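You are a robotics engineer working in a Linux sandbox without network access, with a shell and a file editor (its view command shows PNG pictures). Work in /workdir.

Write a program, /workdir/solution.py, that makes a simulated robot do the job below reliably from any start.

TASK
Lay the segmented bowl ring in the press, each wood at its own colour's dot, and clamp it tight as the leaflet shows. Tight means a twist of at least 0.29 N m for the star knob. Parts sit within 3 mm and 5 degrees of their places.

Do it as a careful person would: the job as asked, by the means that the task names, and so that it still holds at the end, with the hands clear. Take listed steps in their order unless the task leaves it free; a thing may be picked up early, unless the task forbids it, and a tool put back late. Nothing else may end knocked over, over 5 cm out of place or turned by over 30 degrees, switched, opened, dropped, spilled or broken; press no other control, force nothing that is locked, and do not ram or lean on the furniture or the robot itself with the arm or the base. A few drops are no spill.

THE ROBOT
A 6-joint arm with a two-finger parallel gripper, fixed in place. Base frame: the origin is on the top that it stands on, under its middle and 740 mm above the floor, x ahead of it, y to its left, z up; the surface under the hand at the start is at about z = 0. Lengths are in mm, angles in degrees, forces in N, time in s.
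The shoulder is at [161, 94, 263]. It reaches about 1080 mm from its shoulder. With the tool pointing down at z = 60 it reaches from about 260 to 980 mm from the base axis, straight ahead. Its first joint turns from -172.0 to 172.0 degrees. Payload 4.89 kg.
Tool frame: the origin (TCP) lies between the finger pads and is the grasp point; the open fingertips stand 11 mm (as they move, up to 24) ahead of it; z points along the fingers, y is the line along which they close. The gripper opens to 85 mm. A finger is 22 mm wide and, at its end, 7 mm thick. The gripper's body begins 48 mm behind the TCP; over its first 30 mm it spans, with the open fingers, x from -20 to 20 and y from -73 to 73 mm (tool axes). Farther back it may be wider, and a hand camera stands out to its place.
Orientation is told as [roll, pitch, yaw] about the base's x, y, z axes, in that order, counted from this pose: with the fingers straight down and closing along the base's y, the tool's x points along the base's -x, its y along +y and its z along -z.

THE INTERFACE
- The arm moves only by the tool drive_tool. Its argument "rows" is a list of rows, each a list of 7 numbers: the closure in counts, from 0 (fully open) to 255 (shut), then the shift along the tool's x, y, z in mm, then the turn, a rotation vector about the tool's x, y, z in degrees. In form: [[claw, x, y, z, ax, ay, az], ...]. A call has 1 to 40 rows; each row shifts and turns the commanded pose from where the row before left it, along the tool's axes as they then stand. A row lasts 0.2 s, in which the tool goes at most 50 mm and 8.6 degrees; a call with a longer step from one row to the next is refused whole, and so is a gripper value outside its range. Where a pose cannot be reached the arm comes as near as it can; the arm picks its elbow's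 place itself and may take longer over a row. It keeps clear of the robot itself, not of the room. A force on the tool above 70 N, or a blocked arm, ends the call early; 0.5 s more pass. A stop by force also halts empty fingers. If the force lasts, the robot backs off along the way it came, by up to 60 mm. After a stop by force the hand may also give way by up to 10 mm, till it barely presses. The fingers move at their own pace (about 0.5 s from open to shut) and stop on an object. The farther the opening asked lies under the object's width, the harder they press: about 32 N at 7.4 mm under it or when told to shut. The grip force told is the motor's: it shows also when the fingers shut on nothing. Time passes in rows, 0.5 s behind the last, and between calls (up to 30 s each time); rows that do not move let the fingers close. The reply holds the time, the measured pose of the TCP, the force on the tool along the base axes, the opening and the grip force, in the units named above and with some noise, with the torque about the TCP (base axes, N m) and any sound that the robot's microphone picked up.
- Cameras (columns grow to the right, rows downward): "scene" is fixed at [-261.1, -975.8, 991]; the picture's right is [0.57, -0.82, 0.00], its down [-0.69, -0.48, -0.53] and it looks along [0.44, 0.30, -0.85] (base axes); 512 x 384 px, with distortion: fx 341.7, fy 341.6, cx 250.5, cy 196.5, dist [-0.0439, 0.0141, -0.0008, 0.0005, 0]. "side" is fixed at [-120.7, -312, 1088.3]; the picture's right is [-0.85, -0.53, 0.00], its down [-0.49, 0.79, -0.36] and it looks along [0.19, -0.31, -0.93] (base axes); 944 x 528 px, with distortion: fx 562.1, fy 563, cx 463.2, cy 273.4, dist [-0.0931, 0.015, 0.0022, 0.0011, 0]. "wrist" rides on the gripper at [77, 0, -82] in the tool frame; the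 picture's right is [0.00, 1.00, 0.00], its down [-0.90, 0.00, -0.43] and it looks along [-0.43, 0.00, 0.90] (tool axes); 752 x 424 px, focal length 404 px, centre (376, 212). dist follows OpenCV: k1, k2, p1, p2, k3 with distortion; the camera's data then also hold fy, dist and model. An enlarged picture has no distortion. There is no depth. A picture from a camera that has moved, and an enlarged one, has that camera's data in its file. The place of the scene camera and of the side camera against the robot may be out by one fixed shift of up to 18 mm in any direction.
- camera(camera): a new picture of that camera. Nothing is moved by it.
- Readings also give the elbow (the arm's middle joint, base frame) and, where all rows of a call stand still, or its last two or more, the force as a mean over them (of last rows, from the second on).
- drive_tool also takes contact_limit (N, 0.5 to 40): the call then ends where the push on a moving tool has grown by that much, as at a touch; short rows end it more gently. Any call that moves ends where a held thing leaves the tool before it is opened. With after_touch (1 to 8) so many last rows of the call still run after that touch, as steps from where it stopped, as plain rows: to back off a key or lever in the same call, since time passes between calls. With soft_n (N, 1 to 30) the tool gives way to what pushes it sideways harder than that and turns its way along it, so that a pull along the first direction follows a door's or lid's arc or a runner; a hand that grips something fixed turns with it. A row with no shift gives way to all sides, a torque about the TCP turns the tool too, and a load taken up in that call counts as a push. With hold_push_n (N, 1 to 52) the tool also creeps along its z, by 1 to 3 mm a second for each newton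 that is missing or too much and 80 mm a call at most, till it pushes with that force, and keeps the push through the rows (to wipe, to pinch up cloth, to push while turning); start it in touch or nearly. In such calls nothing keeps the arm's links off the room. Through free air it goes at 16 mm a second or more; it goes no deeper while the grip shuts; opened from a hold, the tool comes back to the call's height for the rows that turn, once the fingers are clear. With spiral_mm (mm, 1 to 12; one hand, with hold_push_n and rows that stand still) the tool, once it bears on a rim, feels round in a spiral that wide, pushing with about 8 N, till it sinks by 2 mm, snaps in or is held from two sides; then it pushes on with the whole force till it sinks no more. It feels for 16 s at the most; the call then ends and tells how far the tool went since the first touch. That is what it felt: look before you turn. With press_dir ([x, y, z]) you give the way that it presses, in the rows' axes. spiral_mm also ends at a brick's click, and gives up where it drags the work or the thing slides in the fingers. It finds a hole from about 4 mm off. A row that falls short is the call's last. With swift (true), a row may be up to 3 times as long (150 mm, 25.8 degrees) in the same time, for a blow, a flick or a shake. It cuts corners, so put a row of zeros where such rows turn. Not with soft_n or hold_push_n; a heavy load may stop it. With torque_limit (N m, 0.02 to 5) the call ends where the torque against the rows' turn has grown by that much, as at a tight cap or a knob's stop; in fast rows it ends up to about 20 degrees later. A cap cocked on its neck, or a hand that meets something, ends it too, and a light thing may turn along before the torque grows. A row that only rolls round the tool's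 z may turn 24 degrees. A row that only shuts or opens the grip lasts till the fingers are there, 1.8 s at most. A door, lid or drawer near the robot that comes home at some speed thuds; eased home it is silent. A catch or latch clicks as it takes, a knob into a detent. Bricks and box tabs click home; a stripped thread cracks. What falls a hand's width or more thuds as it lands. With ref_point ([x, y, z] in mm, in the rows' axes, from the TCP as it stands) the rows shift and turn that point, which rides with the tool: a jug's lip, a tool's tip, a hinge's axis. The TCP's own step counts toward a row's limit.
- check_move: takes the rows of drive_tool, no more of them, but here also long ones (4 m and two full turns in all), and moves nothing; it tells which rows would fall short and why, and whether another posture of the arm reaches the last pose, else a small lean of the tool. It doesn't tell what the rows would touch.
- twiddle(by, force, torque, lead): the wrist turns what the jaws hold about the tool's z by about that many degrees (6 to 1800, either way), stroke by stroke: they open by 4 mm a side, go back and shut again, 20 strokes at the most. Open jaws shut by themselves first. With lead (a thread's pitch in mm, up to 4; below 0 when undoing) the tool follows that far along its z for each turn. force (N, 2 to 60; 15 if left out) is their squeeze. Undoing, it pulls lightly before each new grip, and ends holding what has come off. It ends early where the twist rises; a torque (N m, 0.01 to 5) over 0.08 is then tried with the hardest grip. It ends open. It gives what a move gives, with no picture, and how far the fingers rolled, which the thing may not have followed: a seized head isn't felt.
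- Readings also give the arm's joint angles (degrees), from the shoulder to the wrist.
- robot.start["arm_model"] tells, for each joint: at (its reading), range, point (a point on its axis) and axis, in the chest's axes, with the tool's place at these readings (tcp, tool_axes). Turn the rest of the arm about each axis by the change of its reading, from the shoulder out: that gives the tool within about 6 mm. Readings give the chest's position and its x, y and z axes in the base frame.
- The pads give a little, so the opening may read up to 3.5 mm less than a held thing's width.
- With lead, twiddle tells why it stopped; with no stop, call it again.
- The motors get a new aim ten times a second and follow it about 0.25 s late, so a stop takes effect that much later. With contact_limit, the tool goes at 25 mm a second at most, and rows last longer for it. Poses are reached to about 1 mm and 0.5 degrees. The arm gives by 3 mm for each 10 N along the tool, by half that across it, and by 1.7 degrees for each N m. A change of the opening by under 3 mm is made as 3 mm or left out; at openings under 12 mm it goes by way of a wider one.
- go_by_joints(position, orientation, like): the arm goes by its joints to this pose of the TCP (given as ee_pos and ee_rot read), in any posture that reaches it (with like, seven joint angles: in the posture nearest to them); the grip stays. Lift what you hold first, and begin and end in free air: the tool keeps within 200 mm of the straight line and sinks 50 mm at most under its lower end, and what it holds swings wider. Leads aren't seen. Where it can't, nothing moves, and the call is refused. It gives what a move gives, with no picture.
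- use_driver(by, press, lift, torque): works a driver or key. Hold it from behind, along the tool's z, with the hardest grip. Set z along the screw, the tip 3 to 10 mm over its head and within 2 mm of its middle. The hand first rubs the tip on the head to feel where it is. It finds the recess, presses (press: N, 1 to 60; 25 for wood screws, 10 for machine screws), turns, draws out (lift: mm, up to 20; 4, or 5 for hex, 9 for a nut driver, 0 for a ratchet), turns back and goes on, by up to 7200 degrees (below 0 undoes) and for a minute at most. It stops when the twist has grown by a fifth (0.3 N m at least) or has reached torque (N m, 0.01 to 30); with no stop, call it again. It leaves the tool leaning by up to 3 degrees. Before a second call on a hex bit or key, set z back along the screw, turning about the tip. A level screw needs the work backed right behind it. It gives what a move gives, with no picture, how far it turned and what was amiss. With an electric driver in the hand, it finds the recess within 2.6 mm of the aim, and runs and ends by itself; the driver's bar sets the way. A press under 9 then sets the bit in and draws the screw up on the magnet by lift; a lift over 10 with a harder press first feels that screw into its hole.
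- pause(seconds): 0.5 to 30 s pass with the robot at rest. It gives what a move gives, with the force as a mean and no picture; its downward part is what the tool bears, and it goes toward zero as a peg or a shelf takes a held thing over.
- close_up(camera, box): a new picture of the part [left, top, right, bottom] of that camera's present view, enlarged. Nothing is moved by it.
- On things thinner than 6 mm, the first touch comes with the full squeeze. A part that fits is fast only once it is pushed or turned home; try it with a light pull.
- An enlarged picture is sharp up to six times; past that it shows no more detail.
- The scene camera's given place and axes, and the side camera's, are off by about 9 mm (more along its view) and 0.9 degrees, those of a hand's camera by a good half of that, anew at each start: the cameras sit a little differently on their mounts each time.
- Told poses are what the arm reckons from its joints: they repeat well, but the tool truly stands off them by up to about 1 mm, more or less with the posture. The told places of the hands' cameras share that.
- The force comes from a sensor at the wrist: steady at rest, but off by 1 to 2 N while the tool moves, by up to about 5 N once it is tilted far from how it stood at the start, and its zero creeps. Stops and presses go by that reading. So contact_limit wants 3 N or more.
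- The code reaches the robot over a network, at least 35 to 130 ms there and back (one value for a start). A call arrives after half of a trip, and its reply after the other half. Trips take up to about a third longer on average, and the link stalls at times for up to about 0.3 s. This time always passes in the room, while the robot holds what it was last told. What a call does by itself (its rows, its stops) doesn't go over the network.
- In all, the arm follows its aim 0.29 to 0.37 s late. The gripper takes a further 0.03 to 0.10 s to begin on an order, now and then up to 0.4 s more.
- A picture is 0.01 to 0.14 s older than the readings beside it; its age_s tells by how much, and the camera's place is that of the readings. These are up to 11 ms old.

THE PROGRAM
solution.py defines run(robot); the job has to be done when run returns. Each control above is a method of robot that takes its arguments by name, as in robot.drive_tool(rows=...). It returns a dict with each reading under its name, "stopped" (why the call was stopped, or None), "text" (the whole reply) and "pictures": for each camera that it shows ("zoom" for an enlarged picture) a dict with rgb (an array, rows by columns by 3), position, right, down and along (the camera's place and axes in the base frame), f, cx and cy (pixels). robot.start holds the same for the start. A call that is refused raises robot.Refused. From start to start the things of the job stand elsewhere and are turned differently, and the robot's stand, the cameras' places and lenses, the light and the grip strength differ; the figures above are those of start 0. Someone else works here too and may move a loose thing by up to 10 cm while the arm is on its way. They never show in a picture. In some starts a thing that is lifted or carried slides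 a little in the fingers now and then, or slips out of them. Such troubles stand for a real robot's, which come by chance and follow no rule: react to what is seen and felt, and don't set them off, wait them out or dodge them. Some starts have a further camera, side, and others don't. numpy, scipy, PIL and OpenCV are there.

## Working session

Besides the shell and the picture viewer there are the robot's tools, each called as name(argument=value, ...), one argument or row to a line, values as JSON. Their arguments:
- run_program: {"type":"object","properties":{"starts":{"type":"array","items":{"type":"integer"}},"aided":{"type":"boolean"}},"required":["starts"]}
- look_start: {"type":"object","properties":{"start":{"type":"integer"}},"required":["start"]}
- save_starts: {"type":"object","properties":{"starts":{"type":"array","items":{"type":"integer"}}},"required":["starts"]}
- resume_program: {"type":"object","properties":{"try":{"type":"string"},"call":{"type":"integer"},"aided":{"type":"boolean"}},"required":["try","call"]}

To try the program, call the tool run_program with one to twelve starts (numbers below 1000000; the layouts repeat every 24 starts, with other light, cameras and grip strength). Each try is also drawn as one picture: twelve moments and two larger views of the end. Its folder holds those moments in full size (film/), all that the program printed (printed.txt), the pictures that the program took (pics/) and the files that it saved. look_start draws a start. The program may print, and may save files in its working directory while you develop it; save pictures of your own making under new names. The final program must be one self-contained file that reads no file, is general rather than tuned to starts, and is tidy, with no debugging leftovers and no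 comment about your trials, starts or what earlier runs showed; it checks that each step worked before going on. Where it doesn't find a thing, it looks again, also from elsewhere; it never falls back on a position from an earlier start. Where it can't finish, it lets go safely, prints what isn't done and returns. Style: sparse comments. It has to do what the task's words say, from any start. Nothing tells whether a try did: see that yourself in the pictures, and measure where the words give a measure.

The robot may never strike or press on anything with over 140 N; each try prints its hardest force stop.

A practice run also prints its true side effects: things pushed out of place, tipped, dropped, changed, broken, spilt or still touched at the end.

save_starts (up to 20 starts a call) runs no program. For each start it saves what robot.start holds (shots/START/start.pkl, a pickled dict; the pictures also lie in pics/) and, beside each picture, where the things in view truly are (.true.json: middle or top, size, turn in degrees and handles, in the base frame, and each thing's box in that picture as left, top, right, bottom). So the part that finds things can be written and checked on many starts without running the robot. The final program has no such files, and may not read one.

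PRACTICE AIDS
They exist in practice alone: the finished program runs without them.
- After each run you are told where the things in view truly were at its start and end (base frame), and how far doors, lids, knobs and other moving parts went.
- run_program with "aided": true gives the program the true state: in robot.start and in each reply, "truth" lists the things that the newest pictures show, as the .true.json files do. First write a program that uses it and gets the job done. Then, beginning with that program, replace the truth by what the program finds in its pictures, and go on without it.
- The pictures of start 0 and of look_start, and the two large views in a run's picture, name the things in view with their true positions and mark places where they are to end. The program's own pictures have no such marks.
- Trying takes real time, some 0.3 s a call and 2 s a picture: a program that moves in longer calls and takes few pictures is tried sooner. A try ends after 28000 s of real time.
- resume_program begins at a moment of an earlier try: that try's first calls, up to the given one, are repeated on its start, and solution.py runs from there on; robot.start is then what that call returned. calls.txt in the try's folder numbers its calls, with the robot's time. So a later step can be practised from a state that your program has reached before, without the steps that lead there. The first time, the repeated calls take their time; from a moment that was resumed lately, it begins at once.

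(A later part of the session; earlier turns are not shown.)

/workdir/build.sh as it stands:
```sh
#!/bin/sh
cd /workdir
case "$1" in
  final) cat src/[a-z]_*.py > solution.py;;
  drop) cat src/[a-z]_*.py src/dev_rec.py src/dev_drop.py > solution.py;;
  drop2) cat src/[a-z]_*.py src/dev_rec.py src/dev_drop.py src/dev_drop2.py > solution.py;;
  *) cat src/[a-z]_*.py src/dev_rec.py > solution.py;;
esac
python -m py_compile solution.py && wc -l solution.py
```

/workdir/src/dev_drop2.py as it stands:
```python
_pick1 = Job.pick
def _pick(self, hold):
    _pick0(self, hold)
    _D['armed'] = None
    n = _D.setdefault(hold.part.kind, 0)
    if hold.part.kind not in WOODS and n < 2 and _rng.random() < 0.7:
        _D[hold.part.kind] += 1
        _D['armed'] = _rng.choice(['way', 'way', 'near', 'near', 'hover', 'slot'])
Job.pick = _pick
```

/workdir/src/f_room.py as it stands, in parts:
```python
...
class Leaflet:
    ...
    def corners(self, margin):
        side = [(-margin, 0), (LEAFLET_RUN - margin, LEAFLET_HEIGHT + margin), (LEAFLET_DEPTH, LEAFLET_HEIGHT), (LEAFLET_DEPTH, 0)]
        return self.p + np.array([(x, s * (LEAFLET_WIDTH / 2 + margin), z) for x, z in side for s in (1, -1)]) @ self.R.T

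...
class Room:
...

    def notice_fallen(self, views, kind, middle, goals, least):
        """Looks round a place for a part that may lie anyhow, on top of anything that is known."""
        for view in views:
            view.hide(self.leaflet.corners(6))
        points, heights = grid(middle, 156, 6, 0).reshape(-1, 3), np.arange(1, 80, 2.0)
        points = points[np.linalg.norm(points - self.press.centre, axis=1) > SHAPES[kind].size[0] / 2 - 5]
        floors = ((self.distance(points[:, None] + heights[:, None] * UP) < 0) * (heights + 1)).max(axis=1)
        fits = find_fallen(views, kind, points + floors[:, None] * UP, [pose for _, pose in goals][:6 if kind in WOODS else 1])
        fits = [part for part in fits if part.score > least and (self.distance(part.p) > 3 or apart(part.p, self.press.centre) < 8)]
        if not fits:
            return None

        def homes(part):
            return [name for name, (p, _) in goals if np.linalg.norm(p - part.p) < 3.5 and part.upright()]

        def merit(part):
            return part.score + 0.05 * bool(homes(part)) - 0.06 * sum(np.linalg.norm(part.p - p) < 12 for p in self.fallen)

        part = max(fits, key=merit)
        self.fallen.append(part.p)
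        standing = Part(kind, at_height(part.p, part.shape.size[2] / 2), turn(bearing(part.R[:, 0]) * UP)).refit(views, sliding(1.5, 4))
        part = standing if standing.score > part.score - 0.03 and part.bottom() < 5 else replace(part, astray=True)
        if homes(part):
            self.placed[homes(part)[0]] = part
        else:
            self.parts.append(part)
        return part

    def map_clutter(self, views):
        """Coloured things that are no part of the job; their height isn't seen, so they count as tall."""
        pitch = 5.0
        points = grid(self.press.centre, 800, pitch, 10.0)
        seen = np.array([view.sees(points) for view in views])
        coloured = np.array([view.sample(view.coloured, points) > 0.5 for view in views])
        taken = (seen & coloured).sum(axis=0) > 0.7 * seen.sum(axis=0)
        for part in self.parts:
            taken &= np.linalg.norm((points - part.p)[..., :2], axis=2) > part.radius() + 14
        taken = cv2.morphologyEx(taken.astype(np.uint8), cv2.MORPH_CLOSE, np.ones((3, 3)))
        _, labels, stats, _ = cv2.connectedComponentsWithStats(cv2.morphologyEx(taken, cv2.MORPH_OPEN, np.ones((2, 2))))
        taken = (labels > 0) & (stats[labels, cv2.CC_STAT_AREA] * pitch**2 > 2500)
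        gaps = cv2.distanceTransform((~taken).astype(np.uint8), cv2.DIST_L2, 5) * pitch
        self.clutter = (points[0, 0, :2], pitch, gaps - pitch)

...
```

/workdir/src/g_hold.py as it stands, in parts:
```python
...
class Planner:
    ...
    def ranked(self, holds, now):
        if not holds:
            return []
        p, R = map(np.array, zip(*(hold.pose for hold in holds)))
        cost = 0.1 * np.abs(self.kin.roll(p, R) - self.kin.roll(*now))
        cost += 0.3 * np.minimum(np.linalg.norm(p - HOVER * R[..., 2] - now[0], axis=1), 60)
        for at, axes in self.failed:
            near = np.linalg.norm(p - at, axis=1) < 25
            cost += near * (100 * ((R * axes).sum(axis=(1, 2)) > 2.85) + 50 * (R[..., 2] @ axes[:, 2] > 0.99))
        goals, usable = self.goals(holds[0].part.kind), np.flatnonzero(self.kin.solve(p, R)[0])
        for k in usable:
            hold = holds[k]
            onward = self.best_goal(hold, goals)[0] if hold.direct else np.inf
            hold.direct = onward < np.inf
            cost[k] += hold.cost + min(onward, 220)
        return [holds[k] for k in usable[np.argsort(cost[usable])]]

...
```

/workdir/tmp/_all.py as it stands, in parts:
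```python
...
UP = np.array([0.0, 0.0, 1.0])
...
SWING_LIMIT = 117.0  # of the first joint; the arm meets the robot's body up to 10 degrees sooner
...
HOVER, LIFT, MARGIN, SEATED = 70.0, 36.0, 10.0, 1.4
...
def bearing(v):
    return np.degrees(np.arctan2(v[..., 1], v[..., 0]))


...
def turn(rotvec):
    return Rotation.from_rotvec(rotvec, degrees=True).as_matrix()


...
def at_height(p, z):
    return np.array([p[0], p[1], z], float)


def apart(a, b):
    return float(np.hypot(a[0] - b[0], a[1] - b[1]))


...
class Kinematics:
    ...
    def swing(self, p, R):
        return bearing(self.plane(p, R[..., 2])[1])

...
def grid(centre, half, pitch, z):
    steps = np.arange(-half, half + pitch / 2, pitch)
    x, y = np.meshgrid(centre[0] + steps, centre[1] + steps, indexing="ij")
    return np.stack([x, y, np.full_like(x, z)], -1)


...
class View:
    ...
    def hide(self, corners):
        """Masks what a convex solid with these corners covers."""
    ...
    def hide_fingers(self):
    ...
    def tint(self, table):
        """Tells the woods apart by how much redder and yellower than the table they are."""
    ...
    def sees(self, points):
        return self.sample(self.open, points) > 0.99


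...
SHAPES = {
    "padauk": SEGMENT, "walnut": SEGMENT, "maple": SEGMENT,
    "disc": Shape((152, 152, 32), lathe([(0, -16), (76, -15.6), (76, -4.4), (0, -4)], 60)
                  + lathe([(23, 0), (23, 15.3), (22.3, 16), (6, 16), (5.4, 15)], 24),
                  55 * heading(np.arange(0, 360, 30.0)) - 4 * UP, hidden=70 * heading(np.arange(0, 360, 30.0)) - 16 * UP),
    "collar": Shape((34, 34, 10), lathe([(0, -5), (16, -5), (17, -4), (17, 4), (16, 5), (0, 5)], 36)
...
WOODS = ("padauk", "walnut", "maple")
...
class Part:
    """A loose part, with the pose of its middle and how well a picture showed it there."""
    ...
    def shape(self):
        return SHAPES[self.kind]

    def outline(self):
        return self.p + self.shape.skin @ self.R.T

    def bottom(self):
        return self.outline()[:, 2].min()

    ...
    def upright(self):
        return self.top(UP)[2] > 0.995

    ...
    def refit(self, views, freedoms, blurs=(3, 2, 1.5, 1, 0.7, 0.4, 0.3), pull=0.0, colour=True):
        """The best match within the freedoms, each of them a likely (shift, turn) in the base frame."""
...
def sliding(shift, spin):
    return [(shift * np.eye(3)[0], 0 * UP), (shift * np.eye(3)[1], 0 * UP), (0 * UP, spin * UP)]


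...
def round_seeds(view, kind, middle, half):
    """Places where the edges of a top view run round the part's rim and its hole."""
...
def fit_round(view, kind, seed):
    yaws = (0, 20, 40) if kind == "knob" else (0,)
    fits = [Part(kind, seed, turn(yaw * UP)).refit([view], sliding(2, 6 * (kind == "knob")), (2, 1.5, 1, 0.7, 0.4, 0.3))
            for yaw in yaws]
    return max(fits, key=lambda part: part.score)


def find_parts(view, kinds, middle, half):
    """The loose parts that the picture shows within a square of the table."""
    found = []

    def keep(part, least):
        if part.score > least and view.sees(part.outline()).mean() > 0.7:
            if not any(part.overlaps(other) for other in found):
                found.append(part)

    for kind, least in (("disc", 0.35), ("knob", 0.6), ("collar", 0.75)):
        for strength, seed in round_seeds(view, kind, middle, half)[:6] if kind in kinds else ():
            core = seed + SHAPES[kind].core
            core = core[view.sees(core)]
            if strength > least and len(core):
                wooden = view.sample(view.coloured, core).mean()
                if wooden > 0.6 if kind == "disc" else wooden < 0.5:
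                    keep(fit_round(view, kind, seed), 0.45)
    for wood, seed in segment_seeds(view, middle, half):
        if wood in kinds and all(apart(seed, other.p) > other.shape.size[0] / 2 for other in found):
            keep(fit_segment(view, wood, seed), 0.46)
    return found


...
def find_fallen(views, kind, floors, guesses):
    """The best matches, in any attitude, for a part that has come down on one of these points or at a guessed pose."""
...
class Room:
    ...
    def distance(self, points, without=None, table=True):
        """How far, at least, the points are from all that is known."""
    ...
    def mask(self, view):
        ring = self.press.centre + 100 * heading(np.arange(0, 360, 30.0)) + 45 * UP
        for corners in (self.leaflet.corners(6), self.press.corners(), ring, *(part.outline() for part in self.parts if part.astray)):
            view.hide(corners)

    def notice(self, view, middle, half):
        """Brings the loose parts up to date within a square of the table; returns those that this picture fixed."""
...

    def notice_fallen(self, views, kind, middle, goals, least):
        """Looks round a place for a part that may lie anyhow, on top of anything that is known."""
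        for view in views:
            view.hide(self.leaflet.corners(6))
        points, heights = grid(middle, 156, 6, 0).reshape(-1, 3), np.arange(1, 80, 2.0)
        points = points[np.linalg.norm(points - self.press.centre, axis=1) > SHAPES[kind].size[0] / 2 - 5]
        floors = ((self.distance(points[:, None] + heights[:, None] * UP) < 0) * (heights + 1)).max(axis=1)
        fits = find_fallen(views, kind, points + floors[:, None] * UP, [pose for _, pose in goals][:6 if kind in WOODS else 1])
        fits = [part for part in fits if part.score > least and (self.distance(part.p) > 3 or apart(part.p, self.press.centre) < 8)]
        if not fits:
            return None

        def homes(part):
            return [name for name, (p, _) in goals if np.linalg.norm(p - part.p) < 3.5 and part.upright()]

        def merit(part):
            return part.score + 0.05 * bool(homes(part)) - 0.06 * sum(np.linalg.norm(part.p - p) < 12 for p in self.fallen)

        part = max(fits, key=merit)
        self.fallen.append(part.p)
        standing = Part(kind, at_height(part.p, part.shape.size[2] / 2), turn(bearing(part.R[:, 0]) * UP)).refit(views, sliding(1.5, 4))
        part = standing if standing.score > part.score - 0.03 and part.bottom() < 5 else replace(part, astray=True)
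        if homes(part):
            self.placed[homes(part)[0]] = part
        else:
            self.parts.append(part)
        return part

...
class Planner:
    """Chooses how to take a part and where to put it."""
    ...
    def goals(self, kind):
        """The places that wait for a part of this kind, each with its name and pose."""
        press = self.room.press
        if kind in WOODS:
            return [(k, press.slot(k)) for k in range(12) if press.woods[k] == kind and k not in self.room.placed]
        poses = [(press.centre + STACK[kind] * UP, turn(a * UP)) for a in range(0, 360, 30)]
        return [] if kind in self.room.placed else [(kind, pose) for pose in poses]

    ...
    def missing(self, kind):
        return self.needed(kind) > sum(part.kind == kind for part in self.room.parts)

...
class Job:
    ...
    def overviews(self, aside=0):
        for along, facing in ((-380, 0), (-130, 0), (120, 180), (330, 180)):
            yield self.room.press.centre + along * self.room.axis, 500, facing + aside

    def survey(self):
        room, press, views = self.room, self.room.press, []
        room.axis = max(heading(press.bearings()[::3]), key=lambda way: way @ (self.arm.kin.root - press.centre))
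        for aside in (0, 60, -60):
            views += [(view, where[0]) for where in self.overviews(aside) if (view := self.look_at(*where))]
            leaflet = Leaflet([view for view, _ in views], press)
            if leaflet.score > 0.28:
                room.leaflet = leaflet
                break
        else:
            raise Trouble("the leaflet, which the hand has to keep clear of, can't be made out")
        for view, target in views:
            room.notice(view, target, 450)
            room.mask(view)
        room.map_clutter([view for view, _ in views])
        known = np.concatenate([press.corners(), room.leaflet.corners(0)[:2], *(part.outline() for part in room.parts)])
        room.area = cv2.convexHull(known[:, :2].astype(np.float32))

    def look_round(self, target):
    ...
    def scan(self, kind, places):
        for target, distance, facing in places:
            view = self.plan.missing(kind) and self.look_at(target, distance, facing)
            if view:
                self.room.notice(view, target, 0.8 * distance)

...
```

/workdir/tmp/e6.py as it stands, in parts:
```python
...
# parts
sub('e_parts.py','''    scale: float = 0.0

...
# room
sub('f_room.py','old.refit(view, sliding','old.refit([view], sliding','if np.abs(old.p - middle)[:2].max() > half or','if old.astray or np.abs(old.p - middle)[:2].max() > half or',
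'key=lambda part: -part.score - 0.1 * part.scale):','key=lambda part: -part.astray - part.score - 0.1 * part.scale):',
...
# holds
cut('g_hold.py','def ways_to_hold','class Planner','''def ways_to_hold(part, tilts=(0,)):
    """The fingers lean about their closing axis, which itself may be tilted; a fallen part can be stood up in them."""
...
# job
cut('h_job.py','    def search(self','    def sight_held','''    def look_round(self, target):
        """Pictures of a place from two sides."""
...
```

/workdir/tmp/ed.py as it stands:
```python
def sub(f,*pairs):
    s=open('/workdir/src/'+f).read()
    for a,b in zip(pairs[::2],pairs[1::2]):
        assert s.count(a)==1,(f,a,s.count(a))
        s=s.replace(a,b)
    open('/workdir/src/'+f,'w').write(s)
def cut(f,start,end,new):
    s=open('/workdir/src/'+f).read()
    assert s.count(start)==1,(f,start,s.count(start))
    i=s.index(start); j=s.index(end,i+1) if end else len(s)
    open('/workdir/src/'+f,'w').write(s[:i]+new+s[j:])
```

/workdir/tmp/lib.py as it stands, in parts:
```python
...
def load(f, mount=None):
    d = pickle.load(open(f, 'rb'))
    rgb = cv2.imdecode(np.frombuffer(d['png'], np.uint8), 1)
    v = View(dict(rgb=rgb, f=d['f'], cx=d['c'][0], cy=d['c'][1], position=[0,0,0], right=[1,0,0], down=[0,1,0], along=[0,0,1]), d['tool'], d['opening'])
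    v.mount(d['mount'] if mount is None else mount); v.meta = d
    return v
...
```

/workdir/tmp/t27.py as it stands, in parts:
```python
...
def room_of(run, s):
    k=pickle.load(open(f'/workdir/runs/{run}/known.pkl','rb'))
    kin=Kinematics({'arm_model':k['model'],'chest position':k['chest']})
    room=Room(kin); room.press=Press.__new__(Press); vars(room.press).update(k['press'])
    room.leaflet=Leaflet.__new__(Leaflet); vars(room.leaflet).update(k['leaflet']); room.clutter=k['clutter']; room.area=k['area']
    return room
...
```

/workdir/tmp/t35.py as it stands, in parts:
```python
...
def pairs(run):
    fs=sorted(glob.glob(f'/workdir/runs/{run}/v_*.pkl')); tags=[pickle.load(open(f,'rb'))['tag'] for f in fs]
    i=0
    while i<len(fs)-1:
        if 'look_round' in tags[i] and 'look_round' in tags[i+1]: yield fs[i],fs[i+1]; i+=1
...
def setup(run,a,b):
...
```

View /workdir/tmp/b.png

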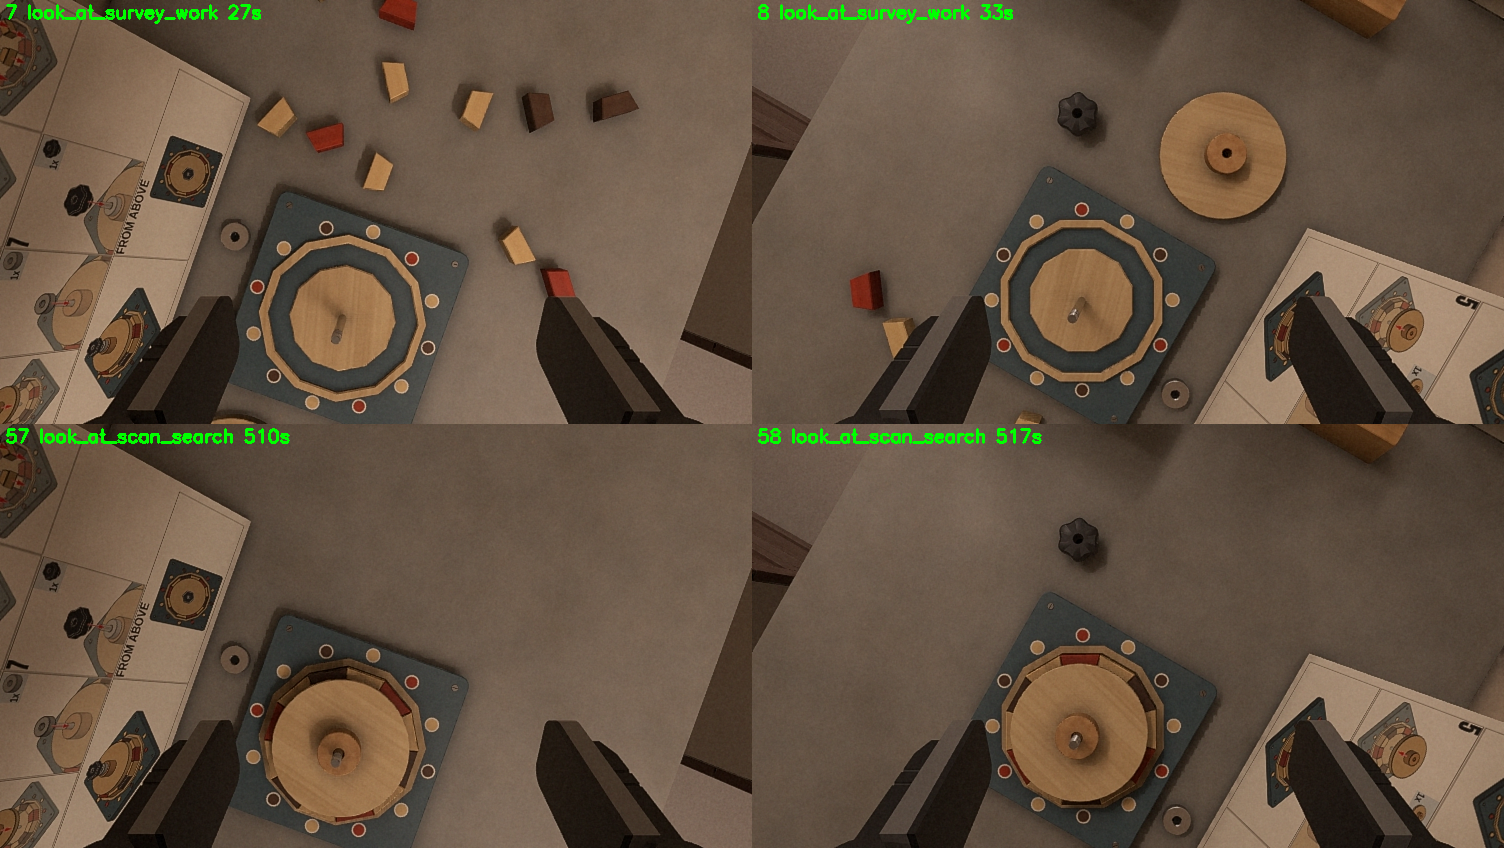

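View /workdir/tmp/a.png

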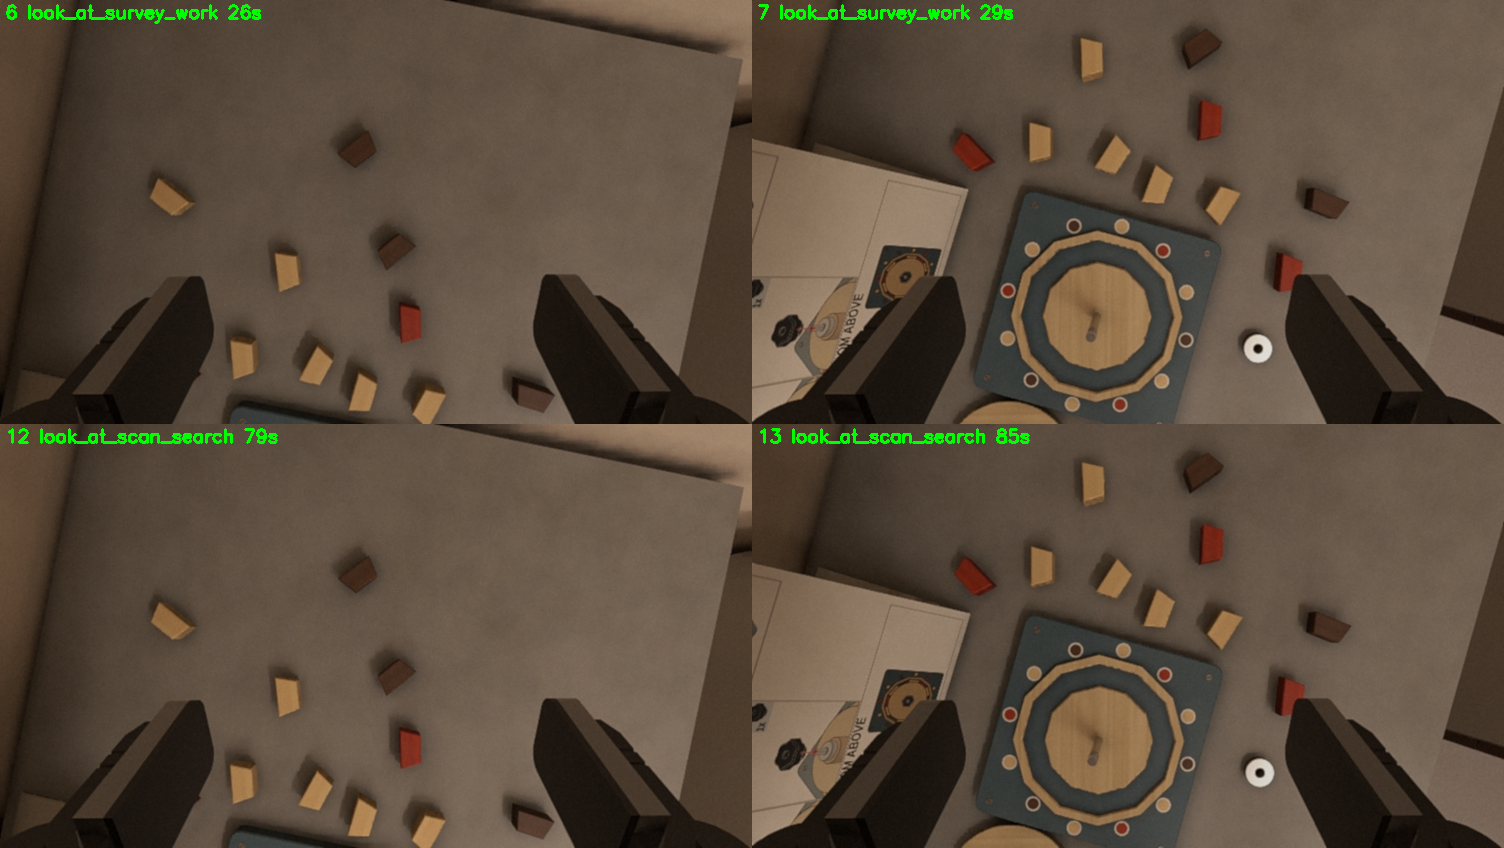

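```bash
cd /workdir/tmp; cat > t40.py <<'E'
# round-part candidates in overview/approach pictures, against the truth
from t27 import *
KIND={'pre':'disc','ste':'collar','sta':'knob'}
rows=[]
for run in sys.argv[1:]:
  for d in sorted(glob.glob(f'/workdir/runs/{run}_start*')):
    room=room_of(d.split('/')[-1],0)
    fs=sorted(glob.glob(d+'/v_*.pkl'))
    for f in fs:
        m=pickle.load(open(f,'rb'))
        if not ('survey' in m['tag'] or (m['tag'].startswith('approach') and len(m['placed'])>=12)): continue
        v=load(f); v.hide_fingers(); v.tint(m['table']); room.mask(v)
        tr=[(KIND[t['name'][:3]],np.array(t['centre'])) for t in m['truth'] or [] if t['name'][:3] in KIND and 'leaf' not in t['name']]
        for tk,c in tr:
            if tk=='disc' or c[2]>20 or not v.sees(Part(tk,c,np.eye(3)).outline()).mean()>0.7: continue
            out={}
            for kind,least in (('knob',.6),('collar',.75)):
                seeds=[(s,p) for s,p in round_seeds(v,kind,c,60) if apart(p,c)<15]
                out[kind]=(round(float(seeds[0][0]),2),round(float(fit_round(v,kind,seeds[0][1]).score),2)) if seeds else (0,0)
            rows.append((tk,'survey' in m['tag'],out['knob'],out['collar'],d[-12:],f[-7:-4]))
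for tk in ('knob','collar'):
    for sv in (True,False):
        r=[x for x in rows if x[0]==tk and x[1]==sv]
        if not r: continue
        a=np.array([[*x[2],*x[3]] for x in r])
        print(tk,'survey' if sv else 'near',len(r),'knobseed knobfit collarseed collarfit: min',a.min(0),'med',np.median(a,0),'max',a.max(0))
        own,other=(1,3) if tk=='knob' else (3,1)
        print('   least lead',np.sort(a[:,own]-a[:,other])[:5])
E
(python t40.py 028 > o1.txt 2>&1 &); python t40.py 024 > o2.txt 2>&1; sleep 10; cat o1.txt o2.txt
```

```text
knob survey 24 knobseed knobfit collarseed collarfit: min [0.   0.   0.42 0.43] med [1.04 0.73 0.57 0.51] max [1.12 0.79 0.64 0.57]
   least lead [-0.43  0.15  0.18  0.18  0.19]
knob near 23 knobseed knobfit collarseed collarfit: min [0.77 0.51 0.31 0.23] med [1.05 0.69 0.47 0.33] max [1.19 0.75 0.61 0.43]
   least lead [0.19 0.24 0.25 0.25 0.29]
collar survey 27 knobseed knobfit collarseed collarfit: min [0.59 0.34 0.69 0.53] med [0.94 0.4  1.3  0.71] max [1.19 0.5  1.48 0.82]
   least lead [0.14 0.19 0.2  0.2  0.21]
collar near 14 knobseed knobfit collarseed collarfit: min [0.95 0.23 1.02 0.54] med [0.99 0.29 1.21 0.63] max [1.17 0.33 1.44 0.76]
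   least lead [0.27 0.27 0.28 0.29 0.3 ]
knob survey 24 knobseed knobfit collarseed collarfit: min [0.91 0.66 0.47 0.42] med [1.04 0.72 0.55 0.49] max [1.14 0.81 0.64 0.59]
   least lead [0.16 0.16 0.18 0.18 0.2 ]
knob near 17 knobseed knobfit collarseed collarfit: min [0.91 0.56 0.38 0.28] med [1.02 0.7  0.48 0.34] max [1.12 0.75 0.54 0.39]
   least lead [0.2  0.27 0.28 0.3  0.33]
collar survey 23 knobseed knobfit collarseed collarfit: min [0.61 0.36 0.82 0.49] med [0.96 0.39 1.24 0.69] max [1.2  0.47 1.48 0.84]
   least lead [0.08 0.12 0.13 0.2  0.21]
collar near 18 knobseed knobfit collarseed collarfit: min [0.76 0.2  0.94 0.54] med [1.02 0.29 1.21 0.6 ] max [1.18 0.32 1.43 0.75]
   least lead [0.24 0.25 0.27 0.27 0.3 ]
```

```bash
cd /workdir/tmp; cp _all.py _old.py; python - <<'E'
from ed import *
sub('e_parts.py','''    found = []

    def keep(part, least):''','''    found, rounds = [], []

    def keep(part, least):''','''                    keep(fit_round(view, kind, seed), 0.45)
''','''                    rounds.append(fit_round(view, kind, seed))
    for part in sorted(rounds, key=lambda part: -part.score):
        keep(part, 0.45)
''')
sub('h_job.py','''            room.notice(view, target, 450)
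            room.mask(view)
''','''            room.notice(view, target, 450)
        for kind in SHAPES:
            self.scan(kind, self.overviews(50))
        for view, _ in views:
            room.mask(view)
''')
sub('f_room.py','''        fits = [part for part in fits if part.score > least and (self.distance(part.p) > 3 or apart(part.p, self.press.centre) < 8)]
''','''        fits = [part for part in fits if part.score > least and self.has_room_for(part)]
''','''    def notice_fallen(self''','''    def has_room_for(self, part):
        on_rod = apart(part.p, self.press.centre) < 8
        return on_rod or self.distance(part.p) > 3 and self.distance(part.outline()).min() > -9

    def notice_fallen(self''')
E
cat > t41.py <<'E'
from t35 import *
KIND = {'map': 'maple', 'wal': 'walnut', 'pad': 'padauk', 'pre': 'disc', 'ste': 'collar', 'sta': 'knob'}
import re
for run in sys.argv[1:]:
 for dd in sorted(glob.glob(f'/workdir/runs/{run}*')):
  name=dd.split('/')[-1]
  for a,b in pairs(name):
    room,views,d=setup(name,a,b); plan=Planner(room)
    if 'check_ring' in d['tag']: continue
    kind=next((k for k in SHAPES if plan.goals(k)),None)
    if not kind or not plan.missing(kind): continue
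    mid=d['lost'] if d['lost'] is not None and apart(views[0].p,d['lost'])<apart(views[0].p,room.press.centre) else room.press.centre
    seen=[]
    orig=room.has_room_for
    def spy(part):
        old=apart(part.p, room.press.centre) < 8 or room.distance(part.p) > 3
        if old: seen.append((part.score, float(room.distance(part.outline()).min()), part))
        return orig(part)
    room.has_room_for=spy
    p=room.notice_fallen(views,kind,mid,plan.goals(kind),0.45)
    tr=[np.array(t_['centre']) for t_ in (views[0].meta['truth'] or [])+(d['truth'] or []) if KIND.get(t_['name'][:3])==kind and 'leaf' not in t_['name']]
    if seen:
        s,pen,q=max(seen,key=lambda x:x[0]); err=lambda q: round(float(min([np.linalg.norm(t-q.p) for t in tr]+[999])))
        print(name,a[-7:-4],kind,f'best {s:.2f} pen {pen:.0f} err {err(q)}','| chosen',p and (round(float(p.score),2),err(p)),flush=True)
E
(python t41.py 023_start4 023_start50 025_start71 028_start100 > o1.txt 2>&1 &); timeout 570 python t41.py 023_start55 023_start56 023_start57 > o2.txt 2>&1; cat o1.txt o2.txt
```

```text
023_start40 011 padauk best 0.74 pen 1 err 1 | chosen (0.72, 1)
023_start40 022 padauk best 0.66 pen 0 err 2 | chosen (0.66, 2)
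023_start40 043 walnut best 0.73 pen -6 err 1 | chosen (0.73, 1)
023_start40 047 maple best 0.69 pen 0 err 1 | chosen (0.69, 1)
023_start40 049 maple best 0.68 pen 1 err 2 | chosen (0.66, 1)
023_start40 056 maple best 0.63 pen -5 err 2 | chosen (0.63, 2)
023_start40 080 disc best 0.71 pen -7 err 1 | chosen (0.71, 1)
023_start49 019 padauk best 0.72 pen -5 err 1 | chosen (0.72, 1)
023_start49 021 padauk best 0.72 pen 0 err 1 | chosen (0.72, 1)
023_start49 068 knob best 0.73 pen 0 err 1 | chosen (0.73, 1)
023_start49 072 knob best 0.72 pen 0 err 1 | chosen (0.72, 1)
023_start50 030 walnut best 0.62 pen -1 err 1 | chosen (0.6, 0)
023_start50 044 maple best 0.58 pen -6 err 1 | chosen (0.58, 1)
023_start50 056 maple best 0.67 pen 1 err 2 | chosen (0.67, 2)
023_start50 061 maple best 0.59 pen 1 err 2 | chosen (0.59, 2)
023_start50 063 maple best 0.65 pen 1 err 2 | chosen (0.63, 1)
025_start71 042 maple best 0.66 pen -0 err 1 | chosen (0.65, 1)
025_start71 055 disc best 0.71 pen -1 err 0 | chosen (0.71, 0)
025_start71 064 collar best 0.64 pen -8 err 100 | chosen (0.6, 1)
025_start71 070 collar best 0.65 pen -8 err 103 | chosen (0.61, 1)
025_start71 077 knob best 0.67 pen -0 err 10 | chosen (0.67, 10)
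023_start55 021 walnut best 0.68 pen -1 err 1 | chosen (0.67, 0)
023_start55 039 maple best 0.59 pen -4 err 2 | chosen (0.59, 2)
023_start55 055 maple best 0.68 pen 1 err 2 | chosen (0.68, 2)
023_start55 062 maple best 0.67 pen 2 err 2 | chosen (0.67, 2)
023_start55 072 disc best 0.69 pen -8 err 1 | chosen (0.69, 1)
023_start55 080 knob best 0.47 pen -7 err 17 | chosen (0.74, 1)
023_start56 019 padauk best 0.74 pen -1 err 2 | chosen (0.74, 2)
023_start56 024 padauk best 0.70 pen 1 err 2 | chosen (0.7, 2)
023_start56 026 padauk best 0.66 pen 0 err 1 | chosen (0.66, 1)
023_start56 033 walnut best 0.58 pen -1 err 2 | chosen (0.58, 2)
023_start56 039 walnut best 0.65 pen -2 err 2 | chosen (0.65, 2)
023_start56 044 walnut best 0.61 pen -6 err 1 | chosen (0.61, 1)
023_start56 046 walnut best 0.60 pen -0 err 1 | chosen (0.6, 1)
023_start56 063 maple best 0.61 pen -1 err 1 | chosen (0.61, 1)
023_start56 077 maple best 0.64 pen -4 err 1 | chosen (0.64, 1)
023_start56 081 maple best 0.62 pen 1 err 1 | chosen (0.59, 1)
023_start57 012 padauk best 0.74 pen 1 err 1 | chosen (0.74, 1)
023_start57 028 walnut best 0.73 pen -0 err 1 | chosen (0.72, 1)
023_start57 040 maple best 0.55 pen -6 err 5 | chosen (0.55, 5)
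023_start57 042 maple best 0.58 pen -2 err 6 | chosen (0.58, 6)
023_start57 044 maple best 0.66 pen 1 err 1 | chosen (0.64, 1)
023_start57 051 maple best 0.55 pen 0 err 2 | chosen (0.53, 2)
023_start57 067 maple best 0.68 pen 1 err 1 | chosen (0.65, 1)
023_start57 081 maple best 0.68 pen -5 err 1 | chosen (0.68, 1)
```

```bash
cd /workdir/tmp; python - <<'E'
from ed import *
cut('f_room.py','    def has_room_for','    def map_clutter','''    def notice_fallen(self, views, kind, middle, goals, least):
        """Looks round a place for a part that may lie anyhow, on top of anything that is known."""
        def merit(part):
            """A match counts less where the same one led nowhere before."""
            return part.score - 0.06 * min(sum(np.linalg.norm(part.p - p) < 12 for p in self.fallen), 2)

        def homes(part):
            return [name for name, (p, _) in goals if np.linalg.norm(p - part.p) < 3.5 and part.upright()]

        for view in views:
            view.hide(self.leaflet.corners(6))
        points, heights = grid(middle, 156, 6, 0).reshape(-1, 3), np.arange(1, 80, 2.0)
        points = points[np.linalg.norm(points - self.press.centre, axis=1) > SHAPES[kind].size[0] / 2 - 5]
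        floors = ((self.distance(points[:, None] + heights[:, None] * UP) < 0) * (heights + 1)).max(axis=1)
        guesses = [pose for _, pose in goals][:6 if kind in WOODS else 1]
        fits = [part for part in find_fallen(views, kind, points + floors[:, None] * UP, guesses)
                if merit(part) > least and (self.distance(part.p) > 3 or apart(part.p, self.press.centre) < 8)]
        if not fits:
            return None
        part = max(fits, key=lambda part: merit(part) + 0.05 * bool(homes(part)))
        self.fallen.append(part.p)
        standing = Part(kind, at_height(part.p, part.shape.size[2] / 2), turn(bearing(part.R[:, 0]) * UP))
        standing = standing.refit(views, sliding(1.5, 4))
        part = standing if standing.score > part.score - 0.03 and part.bottom() < 5 else replace(part, astray=True)
        if homes(part):
            self.placed[homes(part)[0]] = part
        else:
            self.parts.append(part)
        return part

''')
E
sed -n '/def notice_fallen/,/def map_clutter/p' ../src/f_room.py | tail -8; cat ed.py; grep -v "ring \|fit sight\|  turn\|check_move" ../runs/028_start99/log.txt | awk -F'[][ ]' '$2>=362 && $2<=445' | cut -c1-200; grep check_move ../runs/028_start99/log.txt | cut -c1-130 | awk 'NR%5==0'
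```

```text
        part = standing if standing.score > part.score - 0.03 and part.bottom() < 5 else replace(part, astray=True)
        if homes(part):
            self.placed[homes(part)[0]] = part
        else:
            self.parts.append(part)
        return part

    def map_clutter(self, views):
def sub(f,*pairs):
    s=open('/workdir/src/'+f).read()
    for a,b in zip(pairs[::2],pairs[1::2]):
        assert s.count(a)==1,(f,a,s.count(a))
        s=s.replace(a,b)
    open('/workdir/src/'+f,'w').write(s)
def cut(f,start,end,new):
    s=open('/workdir/src/'+f).read()
    assert s.count(start)==1,(f,start,s.count(start))
    i=s.index(start); j=s.index(end,i+1) if end else len(s)
    open('/workdir/src/'+f,'w').write(s[:i]+new+s[j:])
[373 564s] look 63 approach_step_work
[373 564s] notice -> [knob[  17.4 -397.7   12. ] y10 s0.75] 
[373 564s] approach knob -> Hold(knob[  17.4 -397.7   12. ] y10 s0.75 tcp[  19.  -399.6   28.5] lean12 w50/66 direct=False) true-est [0.6 0.7 0. ] yaw 90 tilt 0
[375 570s] feel [  19.  -399.6   28.5] -> fell sh at [  20.7 -402.1   41.7] F[ 1.1  0.2 -1. ]
[377 572s] pick raised Setback("the part wasn't gripped")
[398 576s] look 64 look_at_<genexpr>_look_round_search
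[410 582s] look 65 look_at_<genexpr>_look_round_search
[410 582s] notice_fallen -> knob[  17.7 -397.7   12. ] y70 s0.77 true-est [0.3 0.7 0. ] yaw 30 tilt 0
[410 582s] notice -> [knob[  17.6 -397.8   12. ] y10 s0.78] 
[410 582s] notice -> [knob[  17.8 -397.6   12. ] y11 s0.76] 
[410 582s] search knob -> None 
[416 612s] look 66 approach_step_work
[416 612s] notice -> [knob[  17.6 -397.6   12. ] y10 s0.75] 
[416 612s] approach knob -> Hold(knob[  17.6 -397.6   12. ] y10 s0.75 tcp[  20.  -397.8   28.5] lean12 w50/66 direct=False) true-est [0.4 0.6 0. ] yaw 90 tilt 0
[418 618s] feel [  20.  -397.8   28.5] -> None at [  19.4 -398.1   28.8] F[ 1.1  0.  -0.5]
[420 621s] pick -> None width 48.3
[423 626s] feel [ 102.5 -399.6   22.9] 6.0 -> stopped at [ 101.8 -400.2   29.2] F[ 0.9 -0.7  0.6]
[424 627s] feel [ 101.8 -400.2   22.9] 6.0 -> stopped at [ 101.8 -400.2   29.2] F[ 0.6 -0.6  1. ]
[426 629s] set_down -> None 
[429 631s] look 67 approach_step_work
[429 631s] notice -> [knob[  99.9 -401.    12. ] y30 s0.73] 
[429 631s] approach knob -> Hold(knob[  99.9 -401.    12. ] y30 s0.73 tcp[  99.9 -401.    26.7] lean0 w50/66 direct=True) true-est [0.1 1.  0. ] yaw 90 tilt 0
[432 638s] feel [  99.9 -401.    26.7] -> None at [ 100.1 -401.2   26.8] F[ 0.4  0.4 -0.9]
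[434 639s] look 68 sight_held_pick_step
[435 641s] pick -> None width 50.0
[438 644s] look 69 sight_held_check_hold_insert
[440 647s] feel [ 300.7 -540.3  116.4] 6.0 -> stopped at [ 300.2 -540.3  126.3] F[ 0.3  0.8 -1.6]
[441 648s] feel [ 300.2 -540.3  116.4] 6.0 -> stopped at [ 300.3 -540.   117.9] F[0.6 0.3 0.1]
[441 648s] seat 119.39810379575812 12.601896204241868 -> -1.4981037957581123 at [ 300.3 -540.   117.9]
[443 650s] insert -> None 
[360 559s] check_move would fall short: row 4, 5 (row 4: the arm would meet the robot's body; short by 36.0 mm and 8.0 degrees; no
[365 559s] check_move would fall short: row 5, 6 (row 5: the arm would meet the robot's body; short by 36.0 mm and 12.0 degrees; n
[370 559s] check_move would fall short: row 4, 5 (row 4: the arm would meet the robot's body; short by 39.0 mm and 2.0 degrees; no
[382 572s] check_move would fall short: row 4, 5, 6 (row 4: the arm would meet the robot's body; short by 14.0 mm and 20.0 degrees
[387 572s] check_move would fall short: row 3, 4 (row 3: the arm would meet the robot's body; short by 11.0 mm and 16.0 degrees; a
[392 572s] check_move would fall short: row 3, 4, 5, 6 (row 3: the arm would meet the robot's body; short by 18.0 mm and 17.0 degr
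[400 576s] check_move would fall short: row 2, 3, 4, 5, 6, 7, 8 (row 2: the arm would meet the robot's body; short by 0.0 mm and 4
[405 576s] check_move would fall short: row 2, 3, 4, 5 (row 2: the arm would meet the robot's body; short by 2.0 mm and 14.0 degre
[413 582s] check_move would fall short: row 3, 4, 5, 6, 8 (row 3: the arm would meet the robot's body; short by 19.0 mm and 22.0 d
```

```bash
cd /workdir/tmp; python - <<'E'
from ed import *
sub('g_hold.py','''        for at, axes in self.failed:
''','''        cost += 8 * np.maximum(np.abs(self.kin.swing(p, R)) + MARGIN - SWING_LIMIT, 0)
        for at, axes in self.failed:
''')
E
python t20.py 3 23 2 7; cd ..; ./build.sh drop
```

```text
3 p p P12/24 p w w W0/24 w m m m ^ m M22/24 m M32/45 m d c k 3s
23 p p ^ p w w W22/24 w m m m m m M22/44 m D12/46 d c k 3s
2 p p P22/24 p w W22/24 w W22/44 w m m m m m M12/24 m d c k 3s
7 p p p w w W12/24 w m m m m m M12/44 m d c K12/50 k 3s
1663 solution.py
```

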